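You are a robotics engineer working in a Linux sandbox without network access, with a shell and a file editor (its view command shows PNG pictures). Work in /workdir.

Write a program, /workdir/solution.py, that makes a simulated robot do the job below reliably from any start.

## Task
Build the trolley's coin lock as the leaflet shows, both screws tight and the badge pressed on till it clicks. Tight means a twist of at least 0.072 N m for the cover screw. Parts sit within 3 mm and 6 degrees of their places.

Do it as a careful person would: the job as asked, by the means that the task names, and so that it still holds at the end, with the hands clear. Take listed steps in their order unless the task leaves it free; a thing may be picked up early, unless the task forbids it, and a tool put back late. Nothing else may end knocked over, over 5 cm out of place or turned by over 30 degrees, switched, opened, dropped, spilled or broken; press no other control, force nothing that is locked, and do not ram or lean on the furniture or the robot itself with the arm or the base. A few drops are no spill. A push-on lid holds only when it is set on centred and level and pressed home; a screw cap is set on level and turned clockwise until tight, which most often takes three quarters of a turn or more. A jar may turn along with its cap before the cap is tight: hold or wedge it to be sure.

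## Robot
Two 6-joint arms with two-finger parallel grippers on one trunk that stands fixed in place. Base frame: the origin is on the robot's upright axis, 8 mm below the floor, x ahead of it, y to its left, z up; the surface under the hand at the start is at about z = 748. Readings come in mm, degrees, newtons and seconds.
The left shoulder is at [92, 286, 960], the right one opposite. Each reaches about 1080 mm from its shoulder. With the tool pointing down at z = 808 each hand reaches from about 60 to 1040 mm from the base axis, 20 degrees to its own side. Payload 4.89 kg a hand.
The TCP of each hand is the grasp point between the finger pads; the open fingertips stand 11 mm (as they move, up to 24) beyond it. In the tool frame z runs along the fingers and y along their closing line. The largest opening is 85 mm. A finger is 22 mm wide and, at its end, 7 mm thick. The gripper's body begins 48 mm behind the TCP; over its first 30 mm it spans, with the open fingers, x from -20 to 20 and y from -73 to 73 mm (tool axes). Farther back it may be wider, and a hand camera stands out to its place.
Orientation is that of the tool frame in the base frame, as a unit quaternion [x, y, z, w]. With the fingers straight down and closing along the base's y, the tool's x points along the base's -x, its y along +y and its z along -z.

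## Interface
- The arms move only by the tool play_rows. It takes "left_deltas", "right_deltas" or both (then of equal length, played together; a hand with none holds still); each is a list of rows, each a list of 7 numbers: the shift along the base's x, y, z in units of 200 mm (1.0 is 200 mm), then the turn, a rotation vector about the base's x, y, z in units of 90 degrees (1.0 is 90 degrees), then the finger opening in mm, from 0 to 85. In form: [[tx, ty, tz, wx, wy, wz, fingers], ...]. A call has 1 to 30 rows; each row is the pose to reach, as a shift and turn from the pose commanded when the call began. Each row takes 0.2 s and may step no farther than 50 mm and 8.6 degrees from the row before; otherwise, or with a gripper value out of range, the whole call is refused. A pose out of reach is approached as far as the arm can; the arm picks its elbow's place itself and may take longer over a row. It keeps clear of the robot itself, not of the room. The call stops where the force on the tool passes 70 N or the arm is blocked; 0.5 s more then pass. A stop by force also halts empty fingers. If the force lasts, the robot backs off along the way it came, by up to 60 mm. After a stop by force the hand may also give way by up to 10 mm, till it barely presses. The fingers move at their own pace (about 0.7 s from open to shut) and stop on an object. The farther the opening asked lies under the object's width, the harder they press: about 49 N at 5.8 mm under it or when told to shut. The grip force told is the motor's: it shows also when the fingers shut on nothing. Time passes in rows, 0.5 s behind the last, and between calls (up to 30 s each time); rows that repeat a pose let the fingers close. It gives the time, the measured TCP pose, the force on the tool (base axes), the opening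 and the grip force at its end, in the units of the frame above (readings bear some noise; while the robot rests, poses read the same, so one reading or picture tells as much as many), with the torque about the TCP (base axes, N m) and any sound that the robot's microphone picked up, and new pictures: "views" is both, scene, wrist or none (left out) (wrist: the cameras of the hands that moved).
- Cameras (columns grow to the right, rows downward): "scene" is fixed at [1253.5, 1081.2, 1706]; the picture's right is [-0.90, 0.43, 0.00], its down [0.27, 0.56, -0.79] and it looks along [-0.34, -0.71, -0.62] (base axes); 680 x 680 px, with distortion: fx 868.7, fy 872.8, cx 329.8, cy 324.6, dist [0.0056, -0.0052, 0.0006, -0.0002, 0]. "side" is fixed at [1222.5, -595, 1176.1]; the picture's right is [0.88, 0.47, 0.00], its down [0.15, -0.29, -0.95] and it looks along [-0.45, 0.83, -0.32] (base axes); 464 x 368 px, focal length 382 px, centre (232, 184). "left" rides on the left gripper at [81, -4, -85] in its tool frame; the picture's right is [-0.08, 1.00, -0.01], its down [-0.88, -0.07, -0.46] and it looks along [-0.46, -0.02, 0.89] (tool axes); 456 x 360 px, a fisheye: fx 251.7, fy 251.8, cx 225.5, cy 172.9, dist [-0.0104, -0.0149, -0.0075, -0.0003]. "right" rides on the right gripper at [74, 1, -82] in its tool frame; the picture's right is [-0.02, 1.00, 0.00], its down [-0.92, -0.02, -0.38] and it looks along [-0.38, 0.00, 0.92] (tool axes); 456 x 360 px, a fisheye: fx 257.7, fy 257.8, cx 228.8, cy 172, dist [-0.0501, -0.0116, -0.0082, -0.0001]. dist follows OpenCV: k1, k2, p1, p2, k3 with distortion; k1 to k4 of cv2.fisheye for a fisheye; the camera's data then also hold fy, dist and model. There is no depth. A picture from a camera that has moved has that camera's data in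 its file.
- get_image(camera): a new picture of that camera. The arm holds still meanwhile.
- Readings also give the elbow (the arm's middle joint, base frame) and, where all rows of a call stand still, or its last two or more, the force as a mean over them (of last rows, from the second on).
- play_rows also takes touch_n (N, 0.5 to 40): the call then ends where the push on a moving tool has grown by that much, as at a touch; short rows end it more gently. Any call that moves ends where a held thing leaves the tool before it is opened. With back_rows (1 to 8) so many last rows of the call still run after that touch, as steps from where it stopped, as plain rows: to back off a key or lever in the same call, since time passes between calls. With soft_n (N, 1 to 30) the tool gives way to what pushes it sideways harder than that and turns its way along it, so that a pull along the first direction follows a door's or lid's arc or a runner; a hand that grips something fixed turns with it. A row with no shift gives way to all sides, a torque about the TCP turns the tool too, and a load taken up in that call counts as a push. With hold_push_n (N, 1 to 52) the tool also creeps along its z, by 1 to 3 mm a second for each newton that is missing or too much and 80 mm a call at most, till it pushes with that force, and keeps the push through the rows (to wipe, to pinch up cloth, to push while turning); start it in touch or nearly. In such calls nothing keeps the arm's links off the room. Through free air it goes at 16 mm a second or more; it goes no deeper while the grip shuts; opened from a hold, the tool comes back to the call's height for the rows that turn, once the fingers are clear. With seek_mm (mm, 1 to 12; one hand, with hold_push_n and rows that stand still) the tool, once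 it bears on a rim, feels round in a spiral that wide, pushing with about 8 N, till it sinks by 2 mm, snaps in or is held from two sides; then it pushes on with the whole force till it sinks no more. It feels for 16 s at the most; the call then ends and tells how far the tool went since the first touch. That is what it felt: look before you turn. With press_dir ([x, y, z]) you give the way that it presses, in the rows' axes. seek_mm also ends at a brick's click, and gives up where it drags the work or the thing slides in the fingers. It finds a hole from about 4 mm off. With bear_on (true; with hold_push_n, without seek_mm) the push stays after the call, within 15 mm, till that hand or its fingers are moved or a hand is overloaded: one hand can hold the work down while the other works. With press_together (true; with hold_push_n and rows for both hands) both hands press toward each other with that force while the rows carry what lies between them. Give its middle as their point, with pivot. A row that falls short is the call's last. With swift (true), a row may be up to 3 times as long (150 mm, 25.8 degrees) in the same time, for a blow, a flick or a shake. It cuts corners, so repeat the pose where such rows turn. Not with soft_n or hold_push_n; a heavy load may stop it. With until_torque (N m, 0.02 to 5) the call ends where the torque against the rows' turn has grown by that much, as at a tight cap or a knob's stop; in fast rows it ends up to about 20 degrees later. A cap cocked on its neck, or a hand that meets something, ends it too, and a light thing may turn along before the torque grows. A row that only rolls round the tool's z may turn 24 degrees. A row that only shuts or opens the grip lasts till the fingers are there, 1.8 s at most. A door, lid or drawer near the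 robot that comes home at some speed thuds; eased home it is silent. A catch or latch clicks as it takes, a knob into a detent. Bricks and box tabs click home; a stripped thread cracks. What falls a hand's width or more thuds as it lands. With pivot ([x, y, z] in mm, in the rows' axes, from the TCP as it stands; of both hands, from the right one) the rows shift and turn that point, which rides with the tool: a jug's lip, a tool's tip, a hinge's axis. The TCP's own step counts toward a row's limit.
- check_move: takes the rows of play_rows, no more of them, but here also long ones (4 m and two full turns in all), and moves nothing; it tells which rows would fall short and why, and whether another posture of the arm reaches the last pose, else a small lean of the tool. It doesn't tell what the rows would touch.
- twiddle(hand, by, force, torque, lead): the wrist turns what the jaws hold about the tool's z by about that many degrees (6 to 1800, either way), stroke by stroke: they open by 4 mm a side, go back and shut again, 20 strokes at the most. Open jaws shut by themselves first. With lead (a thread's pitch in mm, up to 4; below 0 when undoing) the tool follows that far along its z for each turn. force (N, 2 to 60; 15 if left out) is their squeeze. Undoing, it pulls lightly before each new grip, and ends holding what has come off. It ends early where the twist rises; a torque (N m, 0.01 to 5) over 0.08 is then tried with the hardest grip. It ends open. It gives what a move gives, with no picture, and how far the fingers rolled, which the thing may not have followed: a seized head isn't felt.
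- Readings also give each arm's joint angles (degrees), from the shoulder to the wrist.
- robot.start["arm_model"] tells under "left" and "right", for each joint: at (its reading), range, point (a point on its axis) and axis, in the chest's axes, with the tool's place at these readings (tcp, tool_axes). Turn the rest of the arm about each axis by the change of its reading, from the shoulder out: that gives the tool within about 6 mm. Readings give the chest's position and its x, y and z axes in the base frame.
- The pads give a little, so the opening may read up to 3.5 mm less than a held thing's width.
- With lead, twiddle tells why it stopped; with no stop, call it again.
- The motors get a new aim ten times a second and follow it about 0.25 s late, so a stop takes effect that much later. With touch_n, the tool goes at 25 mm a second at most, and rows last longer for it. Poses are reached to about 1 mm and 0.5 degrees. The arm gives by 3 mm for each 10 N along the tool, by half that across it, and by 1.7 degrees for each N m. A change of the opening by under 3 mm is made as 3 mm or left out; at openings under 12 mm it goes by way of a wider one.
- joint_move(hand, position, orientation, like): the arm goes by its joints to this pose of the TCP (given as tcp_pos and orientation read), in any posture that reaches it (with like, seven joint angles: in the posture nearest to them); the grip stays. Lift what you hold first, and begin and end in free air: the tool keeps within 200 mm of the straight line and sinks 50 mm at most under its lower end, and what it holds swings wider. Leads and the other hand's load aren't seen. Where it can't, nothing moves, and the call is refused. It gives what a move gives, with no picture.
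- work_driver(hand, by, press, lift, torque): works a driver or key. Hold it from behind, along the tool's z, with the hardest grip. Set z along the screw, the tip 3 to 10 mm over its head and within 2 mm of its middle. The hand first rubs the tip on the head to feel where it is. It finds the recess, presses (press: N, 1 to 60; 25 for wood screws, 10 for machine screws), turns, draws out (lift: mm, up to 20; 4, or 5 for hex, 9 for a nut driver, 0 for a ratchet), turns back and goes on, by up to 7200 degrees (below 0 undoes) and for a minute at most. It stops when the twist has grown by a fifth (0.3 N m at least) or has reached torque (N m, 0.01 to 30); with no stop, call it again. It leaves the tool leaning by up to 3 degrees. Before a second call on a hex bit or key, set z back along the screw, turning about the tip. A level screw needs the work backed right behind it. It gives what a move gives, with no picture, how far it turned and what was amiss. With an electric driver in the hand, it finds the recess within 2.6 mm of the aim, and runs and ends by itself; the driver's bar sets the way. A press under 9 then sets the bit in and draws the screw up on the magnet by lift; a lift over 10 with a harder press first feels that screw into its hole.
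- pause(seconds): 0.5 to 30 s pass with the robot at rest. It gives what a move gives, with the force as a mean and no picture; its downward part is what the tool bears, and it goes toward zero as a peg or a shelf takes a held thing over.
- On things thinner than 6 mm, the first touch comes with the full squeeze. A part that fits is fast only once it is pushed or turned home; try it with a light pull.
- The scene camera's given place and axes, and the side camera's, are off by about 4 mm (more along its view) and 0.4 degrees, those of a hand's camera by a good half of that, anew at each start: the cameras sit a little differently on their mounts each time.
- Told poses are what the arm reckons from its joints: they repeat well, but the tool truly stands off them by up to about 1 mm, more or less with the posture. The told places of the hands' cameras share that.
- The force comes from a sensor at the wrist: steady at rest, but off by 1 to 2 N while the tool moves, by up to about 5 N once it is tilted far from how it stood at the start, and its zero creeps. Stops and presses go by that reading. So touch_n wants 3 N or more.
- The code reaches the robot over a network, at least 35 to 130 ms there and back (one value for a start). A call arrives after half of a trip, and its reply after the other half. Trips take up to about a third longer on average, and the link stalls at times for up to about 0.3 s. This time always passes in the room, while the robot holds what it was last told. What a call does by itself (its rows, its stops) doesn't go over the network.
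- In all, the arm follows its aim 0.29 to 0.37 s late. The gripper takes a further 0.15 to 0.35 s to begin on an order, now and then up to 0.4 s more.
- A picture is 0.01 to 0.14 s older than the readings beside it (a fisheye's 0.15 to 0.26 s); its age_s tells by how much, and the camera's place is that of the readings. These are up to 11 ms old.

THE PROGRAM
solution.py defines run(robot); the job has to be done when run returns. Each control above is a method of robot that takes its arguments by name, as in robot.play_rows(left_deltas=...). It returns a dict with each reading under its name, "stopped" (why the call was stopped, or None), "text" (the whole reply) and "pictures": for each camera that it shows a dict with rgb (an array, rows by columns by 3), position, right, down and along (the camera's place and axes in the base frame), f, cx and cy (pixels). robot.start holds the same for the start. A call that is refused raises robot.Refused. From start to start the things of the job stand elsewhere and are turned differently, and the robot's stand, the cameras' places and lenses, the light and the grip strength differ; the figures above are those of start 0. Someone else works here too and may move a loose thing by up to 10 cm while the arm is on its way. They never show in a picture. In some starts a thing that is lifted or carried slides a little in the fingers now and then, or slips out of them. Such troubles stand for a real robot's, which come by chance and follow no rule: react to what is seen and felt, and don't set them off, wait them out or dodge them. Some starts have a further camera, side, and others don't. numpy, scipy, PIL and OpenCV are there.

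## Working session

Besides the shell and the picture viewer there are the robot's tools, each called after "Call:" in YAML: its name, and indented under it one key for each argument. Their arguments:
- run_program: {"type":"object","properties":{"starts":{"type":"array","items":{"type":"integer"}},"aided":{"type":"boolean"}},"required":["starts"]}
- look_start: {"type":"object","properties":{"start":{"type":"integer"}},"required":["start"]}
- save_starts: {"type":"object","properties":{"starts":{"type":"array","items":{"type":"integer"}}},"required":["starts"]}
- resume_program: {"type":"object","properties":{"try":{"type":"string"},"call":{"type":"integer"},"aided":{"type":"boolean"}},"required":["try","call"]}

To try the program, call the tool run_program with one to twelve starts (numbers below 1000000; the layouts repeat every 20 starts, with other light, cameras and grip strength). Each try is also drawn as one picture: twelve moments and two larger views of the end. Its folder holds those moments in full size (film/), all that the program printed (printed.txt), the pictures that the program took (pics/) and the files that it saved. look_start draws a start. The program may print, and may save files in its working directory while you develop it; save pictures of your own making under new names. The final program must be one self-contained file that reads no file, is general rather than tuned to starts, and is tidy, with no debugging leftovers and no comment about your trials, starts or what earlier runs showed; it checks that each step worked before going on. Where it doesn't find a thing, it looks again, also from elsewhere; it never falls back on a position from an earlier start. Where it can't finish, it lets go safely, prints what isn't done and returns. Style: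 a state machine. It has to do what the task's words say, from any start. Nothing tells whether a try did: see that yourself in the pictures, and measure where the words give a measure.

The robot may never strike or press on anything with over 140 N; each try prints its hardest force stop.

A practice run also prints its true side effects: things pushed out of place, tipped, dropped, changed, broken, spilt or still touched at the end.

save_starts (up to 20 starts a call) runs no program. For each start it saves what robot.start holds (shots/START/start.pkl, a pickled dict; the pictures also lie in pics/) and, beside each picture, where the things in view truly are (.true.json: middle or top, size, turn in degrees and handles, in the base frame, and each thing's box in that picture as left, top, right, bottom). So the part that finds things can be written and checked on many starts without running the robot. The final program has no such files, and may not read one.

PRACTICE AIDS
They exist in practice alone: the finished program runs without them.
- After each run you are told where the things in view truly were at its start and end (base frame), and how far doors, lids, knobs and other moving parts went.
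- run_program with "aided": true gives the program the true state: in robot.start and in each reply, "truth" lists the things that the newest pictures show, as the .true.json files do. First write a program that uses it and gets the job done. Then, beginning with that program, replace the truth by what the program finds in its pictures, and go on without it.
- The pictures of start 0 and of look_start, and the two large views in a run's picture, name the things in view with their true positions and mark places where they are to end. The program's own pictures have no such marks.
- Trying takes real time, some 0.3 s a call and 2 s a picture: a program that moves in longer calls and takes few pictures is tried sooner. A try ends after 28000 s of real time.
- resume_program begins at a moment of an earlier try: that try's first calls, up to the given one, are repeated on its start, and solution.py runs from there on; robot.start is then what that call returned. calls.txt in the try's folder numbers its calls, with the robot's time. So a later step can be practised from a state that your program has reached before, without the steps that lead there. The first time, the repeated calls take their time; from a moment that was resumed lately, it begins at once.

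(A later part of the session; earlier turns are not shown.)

```bash
cd /workdir && cat src/f_room.py src/g_arm.py src/h_parts.py
```

```text
# ---------------------------------------------------------------------------
# The gripper's bulk, the obstacles, and routes between them
# ---------------------------------------------------------------------------

PAD_HALF_WIDTH = 11.0
WIDEST = 85.0
LINK_MARGIN = 7.0
REACH_MARGIN = 4.0


def fingertip(opening):
    """How far the fingertips stand beyond the TCP."""
    return math.sqrt(57.5**2 - (opening / 2 - 5.5) ** 2) - 33


def gripper_balls(opening, camera):
    """Rows of x, y, z and radius, in the tool's frame, that cover the gripper and its camera."""
    gap, tip = opening / 2, fingertip(opening)
    finger = [(x, gap + y, tip - 1, 1) for x in np.linspace(-10, 10, 6) for y in (1, 6.5)]
    finger += [(x, gap + 3.7, tip - back, 4.5) for x in (-7, 7) for back in (6, 12, 19, 27, 35)]
    finger += [(x, gap + 9, tip - back, 4.5) for x in (-4, 4) for back in (9, 17, 26, 35)]
    finger += [(x, y, z, 11) for x in (-6, 6) for y, z in np.linspace((gap + 19, tip - 49), (58 + gap / 10, -84), 5)]
    finger += [(x, gap + 8, tip - 46, 9) for x in (-11, 11)] + [(0, 24, -70, 26), (0, 30, -95, 28)]
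    body = [(0, 0, -70, 26), (-43, 0, -95, 23), (-43, 0, -110, 23), (50, 0, -108, 20), (*(camera + [5, 0, -13]), 25)]
    return np.array(finger + [(x, -y, z, radius) for x, y, z, radius in finger] + body)


def crate(pose, low, high):
    """An obstacle: a box given by two corners in a pose's frame."""
    low, high = np.asarray(low, float), np.asarray(high, float)
    return inverse(pose @ shift(*(low + high) / 2)), np.abs(high - low) / 2


def crates_for(shape, pose, margin=0.0):
    return [crate(pose, np.r_[outline.min(0), low] - margin, np.r_[outline.max(0), high] + margin)
            for outline, low, high, adds in shape.prisms if adds]


def gaps_to(crates, centres, radii, enough=40.0):
    """For each of N sets of balls, the smallest gap to any of the boxes."""
    gaps = np.full(len(centres), enough)
    middles = centres.mean(1)
    spans = (norm(centres - middles[:, None]) + radii).max(1)
    for into, half in crates:
        near = norm(np.maximum(np.abs(carry(into, middles)) - half, 0)) < spans + enough
        outside = np.abs(carry(into, centres[near])) - half
        distance = norm(np.maximum(outside, 0)) + np.minimum(outside.max(-1), 0)
        gaps[near] = np.minimum(gaps[near], (distance - radii).min(1))
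    return gaps


def clearances(linkage, tools, balls, crates):
    """For each tool pose, the gap that the arm and the balls on its tool leave; below zero it is unfit."""
    tools = np.asarray(tools).reshape(-1, 4, 4)
    spare, _, centres, radii = linkage.solve(tools)
    gaps = np.where(spare < REACH_MARGIN, spare - REACH_MARGIN - 100, 100.0)
    fit_so_far = gaps > 0
    gaps[fit_so_far] = gaps_to(crates, centres[fit_so_far], radii + LINK_MARGIN)
    fit_so_far = gaps > -30
    riders = np.einsum("nij,bj->nbi", tools[fit_so_far, :3, :3], balls[:, :3]) + tools[fit_so_far, None, :3, 3]
    gaps[fit_so_far] = np.minimum(gaps[fit_so_far], gaps_to(crates, riders, balls[:, 3]))
    return gaps


STANCE_WEIGHTS = np.array([1, 1, 1, 1.7, 4, 4])


def find_route(linkage, start, goal, balls, crates):
    """Stances that lead from one tool pose to another clear of the crates, or None."""
    ends = np.array([linkage.stance(start), linkage.stance(goal)])
    end_gaps = clearances(linkage, [start, goal], balls, crates)
    nodes = [*ends]
    for end in ends:
        inward = unit(linkage.base[:2] - end[:2])
        for rise, back, yaw, lean in itertools.product((0, 30, 70, 130, 200, 300), (-50, 0, 35, 100, 220), ends[:, 3], (1, 0)):
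            nodes.append(np.r_[end[:2] + back * inward, min(end[2] + rise, max(end[2], 1180)), yaw, lean * end[4:]])
    nodes = np.r_[ends, np.unique(np.round(nodes[2:]), axis=0)]
    node_gaps = np.r_[np.inf, np.inf, clearances(linkage, tool_poses(nodes[2:]), balls, crates)]
    lengths = norm((nodes[:, None] - nodes) * STANCE_WEIGHTS)

    def passable(a, b, margin):
        stances = np.linspace(nodes[a], nodes[b], 2 + int(lengths[a, b] / 10))
        to_ends = norm((stances[:, None] - ends) * STANCE_WEIGHTS)
        needed = np.minimum(margin, (end_gaps - 1.5 + 0.15 * np.maximum(to_ends - 30, 0)).min(1))
        return all((clearances(linkage, tool_poses(stances[pick]), balls, crates) >= needed[pick]).all()
                   for pick in (slice(1, None, 4), slice(None)))

    for margin in (15, 6, 0):
        free = node_gaps >= margin
        costs = (lengths + 60) * np.outer(free, free)
        for _ in range(400):
            before = dijkstra(costs, indices=1, return_predecessors=True)[1]
            if before[0] < 0:
                break
            route = [0]
            while route[-1] != 1:
                route.append(before[route[-1]])
            shut = next((leg for leg in zip(route, route[1:]) if not passable(*leg, margin)), None)
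            if shut is None:
                return nodes[route]
            costs[shut] = costs[shut[::-1]] = 0
    return None


def find_viewpoint(linkage, camera, target, distance, like, balls, crates):
    """A tool pose, oriented about like another, from which the camera looks down on a point; or None."""
    out, liked = unit(target[:2] - linkage.base[:2]), linkage.stance(like)
    heading = math.degrees(math.atan2(out[1], out[0]))
    stances = np.array([liked] + [(0, 0, 0, heading + yaw, lean * out[1], -lean * out[0])
                                  for yaw in range(-170, 171, 17) for lean in (-12, 0, 10, 20, 30, 40)])
    turns, found = tool_poses(stances)[:, :3, :3], []
    for angle, stretch in itertools.product((5, 20, 35), (1, 1.25, 1.6)):
        ray, tools = turn(y=-angle)[:3, 2], tool_poses(stances)
        tools[:, :3, 3] = target - turns @ (camera + ray * distance * stretch)
        gaps = clearances(linkage, tools, balls, crates)
        costs = (np.degrees(np.arccos(np.clip(-turns[:, 2] @ ray, -1, 1))) + 60 * (stretch - 1) + np.maximum(0, 10 - gaps)
                 + 0.3 * np.abs(stances[:, 3] - liked[3]) + 0.6 * norm(stances[:, 4:] - liked[4:]))
        found += list(zip(costs[gaps > 2], tools[gaps > 2]))
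    return min(found, key=lambda entry: entry[0], default=(0, None))[1]
# ---------------------------------------------------------------------------
# Driving one arm
# ---------------------------------------------------------------------------

ROWS_PER_CALL = 30
ROW_STEP = 42.0
ROW_TURN = 8.0


class Trouble(Exception):
    """A step didn't work out."""


class Slipped(Trouble):
    """The held thing has left the fingers."""


def gripper_crates(opening):
    """Boxes, as corners in the tool's frame, of what the hand's camera sees of its own gripper."""
    gap, tip = opening / 2, fingertip(opening)
    finger = [((-11.7, gap - 0.3, tip - 39), (11.7, gap + 8.5, tip + 0.8)),
              ((-9, gap, tip - 39), (9, gap + 15, tip - 3)),
              ((-21, gap - 3, -75), (21, gap + 33, tip - 36)), ((-21, 0, -110), (21, 76, -46))]
    return [(np.multiply(low, (1, side, 1)), np.multiply(high, (1, side, 1))) for low, high in finger for side in SIDES]


def camera_shift(views):
    """How far a hand's camera sits off its told place, judged by the finger pads, and the support for that."""
    of_pad = [view.within(view.tool @ shift(0, side * (view.width / 2 + 3.55), fingertip(view.width)) @ turn(x=90))
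              for view in views for side in SIDES]
    for view in of_pad:
        view.blinds = []
    guesses = [shift(*offset) for offset in itertools.product((-3, 0, 3), repeat=3)]
    pose, support = best_fit(PAD, guesses, of_pad, (4, 4, 4, 0.01, 0.01, 0.01))
    return shift(*-pose[:3, 3] @ of_pad[0].pose[:3, :3]), support


def camera_turn(shape, guess, views):
    """How a hand's camera has to be turned about its TCP for all its views to agree on a thing's pose."""
    pivot, values = (inverse(views[0].pose) @ views[0].tool)[:3, 3], np.zeros(9)

    def turn_at(trial):
        return nudged(np.eye(4), [0, 0, 0, *trial[6:]], pivot)

    def seen_at(view, trial):
        return view.pose @ inverse(view.pose @ turn_at(trial)) @ nudged(guess, trial)

    def errors_at(trial):
        return np.concatenate([match.errors(seen_at(match.view, trial)) for match in matches])

    for reach in (4, 3, 2, 1.5, 1.5):
        matches = [EdgeMatch(view, shape, seen_at(view, values), reach) for view in views]
        weights = np.concatenate([match.share * match.strength for match in matches])
        values = settle(errors_at, values, np.array([4, 4, 4, 0.01, 0.01, 2, 0.1, 0.1, 0.1]), weights, 0.7 * reach)
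    return turn_at(values)


class Arm:
    """One arm with its gripper and camera. readings is shared by both arms and holds the newest reply."""

    def __init__(self, robot, hand, readings):
        self.robot, self.hand, self.readings = robot, hand, readings
        self.linkage = Linkage(readings["arm_model"][hand], np.array(readings["chest position"], float))
        self.aim, self.opening = self.tool, WIDEST
        self.mount = inverse(self.tool) @ View(self.picture()).told
        self.side = np.sign(self.linkage.base[1])
        self.correction, self.sounds = np.eye(4), ""

    def reading(self, name):
        return np.array(self.readings[f"{self.hand}_{name}"], float)

    @property
    def tool(self):
        pose = shift(*self.reading("tcp_pos"))
        pose[:3, :3] = Rotation.from_quat(self.reading("orientation")).as_matrix()
        return pose

    @property
    def width(self):
        return float(np.clip(self.reading("grip_width"), 0, WIDEST))

    def balls(self, opening=None):
        return gripper_balls(self.width if opening is None else opening, self.mount[:3, 3])

    def call(self, control, **arguments):
        self.readings.update(getattr(self.robot, control)(**arguments))
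        self.sounds += " ".join(line for line in self.readings["text"].splitlines() if line.startswith("heard"))
        if "left the tool" in (self.readings["stopped"] or ""):
            self.aim = self.tool
            raise Slipped(f"what the {self.hand} hand held slipped out")

    def play(self, poses, **options):
        """Plays tool poses as rows. Returns why the arm fell short of the last one, or None."""
        if norm(self.aim[:3, 3] - self.tool[:3, 3]) > 6:
            self.aim = self.tool
        for first in range(0, len(poses), ROWS_PER_CALL):
            chunk, back = poses[first:first + ROWS_PER_CALL], inverse(self.aim)
            rows = [np.r_[(pose[:3, 3] - self.aim[:3, 3]) / 200, rotation_of(pose @ back) / 90, self.opening].tolist()
                    for pose in chunk]
            self.call("play_rows", **{f"{self.hand}_deltas": rows}, **options)
            self.aim = chunk[-1]
            short = self.readings["stopped"] or ("out of reach" if "out of reach" in self.readings["text"] else None)
            if short or "hold_push_n" in options:
                self.aim = self.tool
                return short
        return None

    def rest(self, rows=2, **options):
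        return self.play([self.aim] * rows, **options)

    def grip(self, opening):
        self.opening = float(np.clip(opening, 0, WIDEST))
        self.rest(3)

    def follow(self, stances, step=ROW_STEP):
        """Goes through the stances in straight legs, coming to rest at each."""
        poses = []
        for start, end in zip(stances, stances[1:]):
            way = end - start
            count = 1 + int(1.5 * max(norm(way[:3]) / step, (abs(way[3]) + norm(way[4:])) / ROW_TURN))
            parts = np.r_[np.arange(1, count + 1) / count, 1]
            poses += list(tool_poses(start + np.outer(parts**2 * (3 - 2 * parts), way)))
        short = self.play(poses + poses[-1:])
        if short:
            raise Trouble(f"the {self.hand} arm was stopped ({short})")

    def move(self, pose, step=ROW_STEP):
        self.follow([self.linkage.stance(self.aim), self.linkage.stance(pose)], step)

    def feel(self, pose, force=4.0, step=1.5):
        """Creeps straight toward a pose. Tells whether the tool met something on the way."""
        way = pose[:3, 3] - self.aim[:3, 3]
        count = 1 + int(norm(way) / step)
        return bool(self.play([shift(*way * (k / count - 1)) @ pose for k in range(1, count + 1)], touch_n=force))

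    def picture(self):
        return self.robot.get_image(camera=self.hand)["pictures"][self.hand]

    def correct(self, correction, views):
        """Takes up a correction of the camera's place, also for views already taken."""
        self.correction = correction
        for view in views:
            view.pose = view.told @ correction

    def look(self):
        view = View(self.picture(), self.correction, [crate(self.tool, *ends) for ends in gripper_crates(self.width)])
        view.tool, view.width = self.tool, self.width
        return view
# ---------------------------------------------------------------------------
# The kinds of part, how the fingers may hold them, and the leaflet's steps
# ---------------------------------------------------------------------------


@dataclass(frozen=True)
class Hold:
    """A patch of a part for the pads. They close along y at yaw 0 and reach down to the height tips."""

    point: tuple
    yaw: float
    width: float
    tips: float
    cost: float = 0.0
    squeeze: float = 7.0

    def grasp(self, flip, lean):
        """The tool's pose in the part's frame, leant about the closing line."""
        depth, angle = self.point[2] - self.tips, math.radians(abs(lean))
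        inset = min(PAD_HALF_WIDTH, 0.4 * depth / max(math.sin(angle), 1e-6))
        behind = (depth - inset * math.sin(angle)) / math.cos(angle)
        on_pad = shift(math.copysign(PAD_HALF_WIDTH - inset, -lean), 0, fingertip(self.width) - behind)
        return level(*self.point, self.yaw + flip) @ turn(y=lean) @ DOWN @ inverse(on_pad)


@dataclass(eq=False)
class Kind:
    """holds serve to seat the part, other_holds only to shift it; it looks the same turned by any of its turns."""

    name: str
    shape: Shape
    holds: list
    other_holds: list = field(default_factory=list)
    turns: tuple = (0,)
    entry: float = POCKET_DEPTH
    sway: float = 0.01


ANY_WAY = tuple(range(0, 180, 15))
CHAIN_ANCHOR = Kind("chain anchor", ANCHOR, [Hold((0, 0, 11.5), 0, 16, 6.5)],
                    [Hold((0, 0, 9), 0, 16, 2.5), Hold((-12, 0, 8.4), 90, 36, 2.5, 15)])
LOCKING_SLIDE = Kind("locking slide", SLIDE, [Hold((-7, 0, 11.5), 0, 10, 6.5)],
                     [Hold((x, 0, 9), 0, 10, 2.5) for x in (-10, 0, 10)] + [Hold((0, 0, 9), 90, 36, 2.5)], (0, 180))
PAWL_BUFFER = Kind("pawl buffer", BUFFER, [Hold((0, 0, 13.5), 0, 8, 10)], [], ANY_WAY)
LOCK_PAWL = Kind("pawl", PAWL, [Hold((-12, side * 7, 8), 90, 36, 5, squeeze=3) for side in SIDES],
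                 [Hold((-12, 0, 6.5), 90, 36, 2.5, squeeze=3), Hold((0, 0, 6.5), 0, 12, 2.5), Hold((-18, 0, 6.5), 0, 7, 2.5)],
                 entry=16)
GUIDE_PLATE = Kind("guide plate", PLATE, [Hold((-15, 0, 7), 0, 2, 3.4)], entry=6)
COIN_DRAWER = Kind("coin drawer", DRAWER, [Hold((5, 0, 11.5), 0, 28, 6.5)],
                   [Hold((x, 0, 10), 0, 28, 2.5) for x in (-8, 10, 28)] + [Hold((9.7, 0, 10), 90, 61, 2.5)])
LOCK_COVER = Kind("lock cover", COVER, [Hold((x, 0, 17), 0, 58, 6, abs(x) / 3) for x in (0, -15, 15, -30, 30, 42)],
                  [Hold((x, 0, 15), 0, 58, 3, abs(x) / 3) for x in (-42, 42)], entry=20)
COVER_SCREW = Kind("cover screw", SCREW, [Hold((0, 0, 31.5), 0, 8.7, 26.5)], [], ANY_WAY, entry=24.5, sway=3)
COIN_BADGE = Kind("coin badge", BADGE, [Hold((0, 0, 8.5), 0, 34, 5), Hold((0, 0, 8.5), 90, 24, 5)],
                  [Hold((0, 0, 7), 0, 34, 2.5), Hold((0, 0, 7), 90, 24, 2.5)])
SCREWDRIVER = Kind("screwdriver", DRIVER, [Hold((0, 0, 185), 0, 45, 163, squeeze=45)], [], (0, 180), sway=1)

STEPS = [(CHAIN_ANCHOR, shift(-44, 0, -POCKET_DEPTH)), (LOCKING_SLIDE, shift(-12, 0, -POCKET_DEPTH)),
         *[(PAWL_BUFFER, shift(-24, side * 21.2, -POCKET_DEPTH)) for side in SIDES],
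         *[(LOCK_PAWL, shift(-2, side * 12.5, 0)) for side in SIDES],
         (GUIDE_PLATE, shift(-2, 0, 10.4)), (COIN_DRAWER, shift(33, 0, -POCKET_DEPTH)), (LOCK_COVER, shift()),
         *[(COVER_SCREW, shift(17, side * 20, -0.5)) for side in SIDES], (COIN_BADGE, shift(-26, 0, 24))]
```

```bash
cd /workdir && cat src/i_grasps.py src/j_bench.py src/k_hands.py
```

```text
# ---------------------------------------------------------------------------
# Choosing an arm and a grasp
# ---------------------------------------------------------------------------

HOVER = 42.0
PICK_PLAY = 12.0
RELEASE_PLAY = 5.0
LEAST_OPENING = 13.0
DRIVER_LIFT = 80.0
DRIVER_HOVER = 18.0


@dataclass(eq=False)
class Way:
    """A way to take a part from start to goal. grasp is the tool's pose in the part's frame."""

    cost: float
    arm: Arm
    hold: Hold
    grasp: np.ndarray
    opening: float
    start: np.ndarray = None
    goal: np.ndarray = None


def strains(arm, tools, opening, crates, hover=HOVER):
    """How awkward it is to work at each tool pose and to hover over it; infinite where it can't be done."""
    tools = np.asarray(tools).reshape(-1, 4, 4)
    balls = arm.balls(max(opening, LEAST_OPENING))
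    costs = 0.7 * np.maximum(0, 20 - arm.linkage.solve(tools)[0])
    for rise in (0, hover, hover / 3):
        open_yet = np.flatnonzero(costs < np.inf)
        costs[open_yet[clearances(arm.linkage, shift(z=rise) @ tools[open_yet], balls, crates) < 0.4]] = np.inf
    open_yet = costs < np.inf
    costs[open_yet] += np.maximum(0, 12 - clearances(arm.linkage, tools[open_yet], balls[balls[:, 3] > 5], crates))
    return costs


def best_first(ways):
    return sorted((way for way in ways if way.cost < np.inf), key=lambda way: way.cost)


def seatings(arms, kind, seat, crates):
    """The ways to hold a part on its seat."""
    ways, choices = [], list(itertools.product((0, 180), range(-15, 16, 3)))
    for arm, hold, angle in itertools.product(arms, kind.holds, kind.turns):
        goal, grasps = seat @ turn(z=angle), [hold.grasp(*choice) for choice in choices]
        costs = hold.cost + np.abs(choices)[:, 1] + strains(arm, goal @ grasps, hold.width + RELEASE_PLAY, crates)
        ways += [Way(cost, arm, hold, grasp, hold.width + PICK_PLAY, goal=goal) for cost, grasp in zip(costs, grasps)]
    return best_first(ways)


def pickings(ways, starts, crates):
    """Those of the ways that can take the part up, for each pose in starts."""
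    found, groups = [], {}
    for way in ways:
        groups.setdefault((way.arm, way.opening), {}).setdefault(way.grasp.tobytes(), way)
    for (arm, opening), group in groups.items():
        pairs = list(itertools.product(group.values(), starts))
        costs = strains(arm, [start @ way.grasp for way, start in pairs], opening, crates)
        found += [replace(way, cost=way.cost + cost, start=start) for (way, start), cost in zip(pairs, costs)]
    return best_first(found)


def liftings(arms, kind, pose, crates):
    """All ways to take a part off the table, also leant far, or askew so that the closing fingers turn it."""
    found = []
    for hold, skew in itertools.product(kind.holds + kind.other_holds, range(-30, 31, 6)):
        slant = math.radians(abs(skew))
        opening = hold.width / math.cos(slant) + 2.5 * PAD_HALF_WIDTH * math.tan(slant) + PICK_PLAY
        cost = hold.cost + 2 * hold.tips + 1.5 * abs(skew)
        ways = [Way(cost + abs(lean), arm, hold, hold.grasp(flip, lean), opening)
                for arm in arms for flip in (0, 180) for lean in range(-54, 55, 6) if opening <= WIDEST]
        found += pickings(ways, [nudged(pose, (0, 0, 0, 0, 0, skew), hold.point)], crates)
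    return best_first(found)


def find_shifting(arms, kind, pose, ways_to_seat, crates, is_free):
    """A way to move a part to a spot of the table from which it is easier to seat, or None."""
    favourites = {}
    for way in ways_to_seat:
        favourites.setdefault((way.arm, way.hold.yaw, round(yaw_of(way.grasp @ DOWN)) % 360), []).append(way)
    favourites = [way for ways in favourites.values() for way in ways[:3]]
    moves = [(*spot, 0, 0, 0, angle) for far in (35, 65, 100, 140, 190, 250) for spot in disc(0, 0, 2 * far, 16)
             for angle in (0, 20, -20, 45, -45, 90, -90)]
    found = []
    for lifting in liftings(arms, kind, pose, crates)[:8]:
        goals = [(nudged(lifting.start, move, kind.shape.middle), 0.06 * norm(move)) for move in moves]
        goals = [(goal, cost) for goal, cost in goals if is_free(goal)]
        costs = strains(lifting.arm, [goal @ lifting.grasp for goal, _ in goals], lifting.opening, crates)
        ways = best_first(replace(lifting, cost=lifting.cost + cost + strain, goal=goal)
                          for (goal, cost), strain in zip(goals, costs))
        onward = {id(way.start): way.cost for way in reversed(pickings(favourites, [way.goal for way in ways], crates))}
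        for way in ways:
            way.cost += onward.get(id(way.goal), 60 + 0.3 * norm(way.goal[:3, 3] - ways_to_seat[0].goal[:3, 3]))
        found += ways
        if onward:
            break
    return min(found, key=lambda way: way.cost, default=None)


def driver_over(arm, grasp, point, crates):
    """The strain and the pose for holding the screwdriver upright with its tip at a point."""
    poses = np.array([level(*point, yaw) for yaw in range(-90, 91, 10)])
    costs = strains(arm, poses @ grasp, SCREWDRIVER.holds[0].width, crates, DRIVER_HOVER) + np.abs(np.linspace(-3, 3, len(poses)))
    return costs.min(), poses[costs.argmin()]


def driver_pickings(arms, pose, heads, crates):
    """The ways to take the screwdriver from its block so that it can be set on all the screws' heads."""
    ways, hold = [], SCREWDRIVER.holds[0]
    for arm, flip, lean in itertools.product(arms, (0, 180), range(-16, 17, 2)):
        way = Way(2 * abs(lean), arm, hold, hold.grasp(flip, lean), hold.width + 2 * PICK_PLAY, pose)
        way.cost += strains(arm, pose @ way.grasp, way.opening, crates, DRIVER_LIFT)[0]
        way.cost += max(driver_over(arm, way.grasp, head, crates)[0] for head in heads) + flip / 20
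        ways.append(way)
    return best_first(ways)
# ---------------------------------------------------------------------------
# What is known of the table and the things on it
# ---------------------------------------------------------------------------

CONVINCING = 0.4
FACING = (-45, 45)
LEVEL = (3, 3, 3, 0.01, 0.01, 3)
WORK_AREA = (330, 480)


@dataclass(eq=False)
class Part:
    """pose is where the part was last seen, and seat its place in the housing once it is built in."""

    kind: Kind
    pose: np.ndarray
    known: bool = False
    seat: np.ndarray = None

    @property
    def middle(self):
        return carry(self.pose, self.kind.shape.middle)


def best_of(found, name):
    pose, merit = max(found, key=lambda entry: entry[1], default=(None, 0))
    if merit < CONVINCING:
        raise Trouble(f"the {name} wasn't found")
    return pose


def find_housing(views):
    sweep = Sweep(views, (780, 100), WORK_AREA, 2.5)
    return best_of([entry for z in (780, 795, 810, 825) for entry in sweep.find(HOUSING, shift(z=z), FACING, LEVEL, 2)],
                   "housing")


def find_leaflet(views, foot):
    """The leaflet's pose at the middle of its lower edge, and its width; foot is the table under the housing."""
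    sweep, rest = Sweep(views, foot[:2, 3] - [200, 0], WORK_AREA, 4), shift(z=foot[2, 3] + 4) @ LEAFLET_SLOPE
    board = best_of([fit(shape, guess, views, (6, 6, 0.5, 0.01, 0.01, 3))
                     for shape in map(leaflet_shape, range(360, 490, 8))
                     for guess, _ in sweep.guesses(shape, rest, FACING, 1)], "leaflet")
    across = np.arange(-400, 400, 2.0)
    points = carry(board, [[(x, y, 0) for y in across] for x in range(-250, 0, 4)])
    paper, shown = 0, 0.1
    for view in views:
        seen, colours = view.sees(points), tones(view.colours(points))
        inner = colours[seen & (np.abs(across) < 130)]
        if len(inner) > 500:
            alike = norm((colours - np.median(inner, 0)) / [0.06, 0.08, 0.3]) < 1
            paper, shown = paper + (seen & alike).sum(0), shown + seen.sum(0)
    gain = np.cumsum(paper / shown - 0.3)
    last = np.argmax(gain - np.minimum.accumulate(gain))
    first = np.argmin(gain[:last + 1])
    return board @ shift(y=(across[first] + across[last]) / 2), max(across[last] - across[first], 380)


class Bench:
    """The fixtures and the parts, as first found in some views from above."""

    def __init__(self, housing, views):
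        self.housing = fit(HOUSING, housing, views, LEVEL)[0]
        sweep = Sweep(views, housing[:2, 3], WORK_AREA, 2.5)
        self.strip = best_of(sweep.find(STRIP, shift(z=self.table), FACING), "strip with the screws")
        self.socket = best_of(sweep.find(DRIVER, shift(z=self.table + 6), FACING), "screwdriver")
        self.driver = Part(SCREWDRIVER, self.socket, True)
        board, width = find_leaflet(views, self.housing @ shift(z=-FLOOR_HEIGHT))
        block = level(*self.socket[:2, 3], self.table, yaw_of(housing))
        self.furniture = [
            crate(board, (-0.72 * width, -width / 2 - 3, -9), (4, width / 2 + 3, 1)),
            crate(board @ inverse(LEAFLET_SLOPE), (-0.46 * width, -width / 2, -4), (0, width / 2, 0)),
            crate(block, (-36, -54, 0), (36, 138, 70)), crate(block, (-17, 68, 0), (17, 102, 196)),
            crate(self.housing, (-20, -114, -60), (20, 114, -11)), *crates_for(STRIP, self.strip),
            *[crate(self.housing, (-42, side * 81, -60), (42, side * 114, -54)) for side in SIDES]]
        self.parts = [Part(kind, self.strip @ shift(0, y, 3), True)
                      for kind, y in ((COVER_SCREW, 0), (COVER_SCREW, 45), (PAWL_BUFFER, 90), (PAWL_BUFFER, 135))]
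        self.parts += [Part(kind, self.housing) for kind in (
            LOCK_COVER, COIN_DRAWER, COIN_BADGE, GUIDE_PLATE, CHAIN_ANCHOR, LOCKING_SLIDE, LOCK_PAWL, LOCK_PAWL)]
        self.search(views, housing[:2, 3], WORK_AREA)

    @property
    def table(self):
        return self.housing[2, 3] - FLOOR_HEIGHT

    def loose(self, kind=None):
        return [part for part in self.parts if part.seat is None and kind in (None, part.kind)]

    def part_crates(self, without=None, margin=0.0):
        return [box for part in [*self.parts, self.driver] if part.known and part is not without
                for box in crates_for(part.kind.shape, part.pose, margin)]

    def things(self, without=None):
        return self.furniture + crates_for(HOUSING, self.housing) + self.part_crates(without)

    def obstacles(self, without=None, headroom=0.0):
        return self.things(without) + [crate(shift(z=self.table), (250, -1200, -100), (1500, 1200, headroom))]

    def measure_housing(self, views, blinds=()):
        """Fits the housing, or the cover on it, anew, so that it is known as the looking arm reckons places just now."""
        cover = next((part for part in self.parts if part.kind is LOCK_COVER and part.seat is not None), None)
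        guesses = [self.housing @ shift(x, y) for x, y in [(0, 0), *disc(0, 0, 5, 4)]]
        pose, support = best_fit(COVER if cover else HOUSING, guesses, views, (1, 1, 0.3, 0.01, 0.01, 0.2),
                                 [*blinds, *self.part_crates(cover, margin=1)])
        if support > CONVINCING:
            for part in self.parts:
                part.pose = (shift(*(pose - self.housing)[:3, 3]) if part.seat is None else pose @ inverse(self.housing)) @ part.pose
            self.housing = pose
        return support > CONVINCING

    def confirm(self, part, views):
        """Fits a part anew near where it was. Tells whether it is still there."""
        shape, blinds = part.kind.shape, self.things(part)
        moves = [(x, y, 0, 0, 0, yaw) for x, y in [(0, 0), *disc(0, 0, 5, 4)] for yaw in (0, 180)[:3 - len(part.kind.turns[:2])]]
        guesses = [nudged(part.pose, move, shape.middle) for move in moves]
        pose, support = best_fit(shape, guesses, views, (3, 3, 0.05, part.kind.sway, part.kind.sway, 5), blinds)
        part.known = support * (0.7 + 0.3 * likeness(shape, pose, views, blinds)) > CONVINCING
        if part.known:
            part.pose = pose
        return part.known

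    def review(self, view):
        """Checks the loose parts that a view should show, and searches it for those that have gone."""
        for part in self.loose():
            if part.known and norm(part.middle - view.eye) < 330:
                if view.sees(carry(part.pose, part.kind.shape.tops), self.things(part)).all():
                    if not self.confirm(part, [view]):
                        self.search([view], part.middle, 150)

    def search(self, views, middle, half):
        """Searches a patch of the table for all the parts whose places aren't known."""
        sweep = Sweep(views, middle, half, 1.5 if np.max(half) > 250 else 1.0, self.things())
        for part in self.loose():
            if not part.known:
                sweep.crates = self.things()
                for pose, merit in sweep.find(part.kind.shape, shift(z=self.table))[:1]:
                    if merit > CONVINCING:
                        part.pose, part.known = pose, True

    def is_free(self, part, pose):
        """Whether a part may be set down at a pose."""
        points = carry(pose, part.kind.shape.points[::9])
        return norm(points.mean(0) - self.housing[:3, 3]) < 300 and gaps_to(self.things(part), points[None], 0)[0] > 18
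# ---------------------------------------------------------------------------
# The two arms at the bench: one works while the other waits aside
# ---------------------------------------------------------------------------

PARKING = (480, 430, 1150, 0, 0, 0)
SURVEY = [((560, 380, 1150, 0, 0, 0), 85), ((700, 330, 1110, 0, 0, 0), 50), ((700, 120, 1110, 0, 0, 0), 20),
          ((780, 60, 1110, 120, 0, -8), 85), ((800, 150, 1110, 135, 0, -20), 85), ((820, 330, 1110, 150, 0, -20), 85),
          (PARKING, 85)]
HEADROOM = 38.0
IN_HAND = (0.3, 0.1, 0.05, 0.1, 0.1, 0.3)
SLID = (4, 0.3, 0.5, 0.3, 3, 0.5)


def own_side(arm, stance):
    """The tool pose for a stance that is given for the left arm."""
    return tool_poses(np.multiply(stance, (1, arm.side, 1, arm.side, arm.side, 1)))[0]


class Hands:
    """arm is the working one; it holds the part load at the pose in_hand in its tool's frame."""

    def __init__(self, robot):
        readings = dict(robot.start)
        self.arms = [Arm(robot, hand, readings) for hand in ("left", "right")]
        self.arm, self.bench = self.arms[0], None
        self.load = self.in_hand = self.way = None

    def survey(self):
        """Looks over the table with both hands, sets their cameras right, and finds the things."""
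        views = {arm: [] for arm in self.arms}
        for arm in self.arms:
            arm.move(shift(z=max(0, PARKING[2] - arm.aim[2, 3])) @ arm.aim)
            arm.move(own_side(arm, PARKING))
        for arm in self.arms:
            for stance, arm.opening in SURVEY:
                arm.move(own_side(arm, stance))
                views[arm].append(arm.look())
            arm.correct(best_of([camera_shift(views[arm][:3])], "pair of finger pads"), views[arm])
        all_views = sum(views.values(), [])
        housing = find_housing(all_views)
        for arm in self.arms:
            arm.correct(arm.correction @ camera_turn(HOUSING, housing, views[arm]), views[arm])
        self.bench = Bench(housing, all_views)
        self.bench.measure_housing([self.look_at(housing[:3, 3])])

    def use(self, arm):
        if arm is not self.arm:
            self.park()
            self.arm = arm

    def park(self):
        self.go(own_side(self.arm, PARKING))

    def balls(self):
        """Balls that cover the working gripper, as it is and as it is told to open, and its load."""
        balls = [self.arm.balls()]
        if self.load:
            points = self.load.kind.shape.points
            balls.append(np.insert(carry(self.in_hand, points[::1 + len(points) // 60]), 3, 2.0, 1))
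        else:
            balls.append(self.arm.balls(self.arm.opening))
        return np.concatenate(balls)

    def go(self, pose):
        route = find_route(self.arm.linkage, self.arm.aim, pose, self.balls(), self.bench.obstacles(headroom=HEADROOM))
        if route is None:
            raise Trouble(f"the {self.arm.hand} arm has no clear route")
        self.arm.follow(route)

    def rise(self, height=HOVER):
        self.arm.move(shift(z=height) @ self.arm.aim, step=12)

    def look_at(self, target, distance=185.0, like=None):
        arm = self.arm
        pose = find_viewpoint(arm.linkage, arm.mount[:3, 3], target, distance, arm.aim if like is None else like,
                              self.balls(), self.bench.obstacles(headroom=HEADROOM))
        if pose is None:
            raise Trouble(f"the {arm.hand} camera can't get near enough")
        self.go(pose)
        return arm.look()

    def take(self, part, way, lift=HOVER):
        """Grips a part from the hover over it, and lifts it."""
        arm, tool = self.arm, way.start @ way.grasp
        if arm.feel(shift(z=5) @ tool, 7, step=4) or arm.feel(tool, 7):
            raise Trouble(f"the fingers met something beside the {part.kind.name}")
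        arm.grip(way.hold.width - way.hold.squeeze)
        if not -5 < arm.width - way.hold.width < 2.5 or arm.reading("finger_force") < 5:
            raise Trouble(f"the {part.kind.name} wasn't gripped")
        x, _, z = (inverse(tool) @ arm.tool)[:3, 3]
        self.load, self.way, self.in_hand, part.known = part, way, inverse(way.grasp @ shift(x, 0, z)), False
        arm.look()
        self.rise(lift)

    def measure_load(self, view):
        """Finds how the load sits between the fingers now."""
        shape, views = self.load.kind.shape, [view.within(view.tool)]
        held, support = fit(shape, self.in_hand, views, IN_HAND)
        moves = itertools.product((-6, -3, 0, 3, 6), [0], (0, 4), [0], (-8, 0, 8), [0])
        slid, slid_support = best_fit(shape, [nudged(self.in_hand, move, self.way.hold.point) for move in moves], views, SLID)
        if self.load.kind is SCREWDRIVER and slid_support > 0.5:
            self.in_hand = slid

    def lower(self, goal, entry):
        """Lowers the load onto a goal that it enters at some height. Returns how far it stays above it."""
        arm, tool = self.arm, goal @ inverse(self.in_hand)
        arm.move(shift(z=entry + 4) @ tool, step=12)
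        arm.feel(shift(z=-1.5) @ tool)
        return arm.tool[2, 3] - tool[2, 3]

    def release(self):
        part, arm = self.load, self.arm
        part.pose, part.known, self.load = arm.tool @ self.in_hand, True, None
        arm.grip(max(self.way.hold.width + RELEASE_PLAY, LEAST_OPENING))
        self.rise()
```

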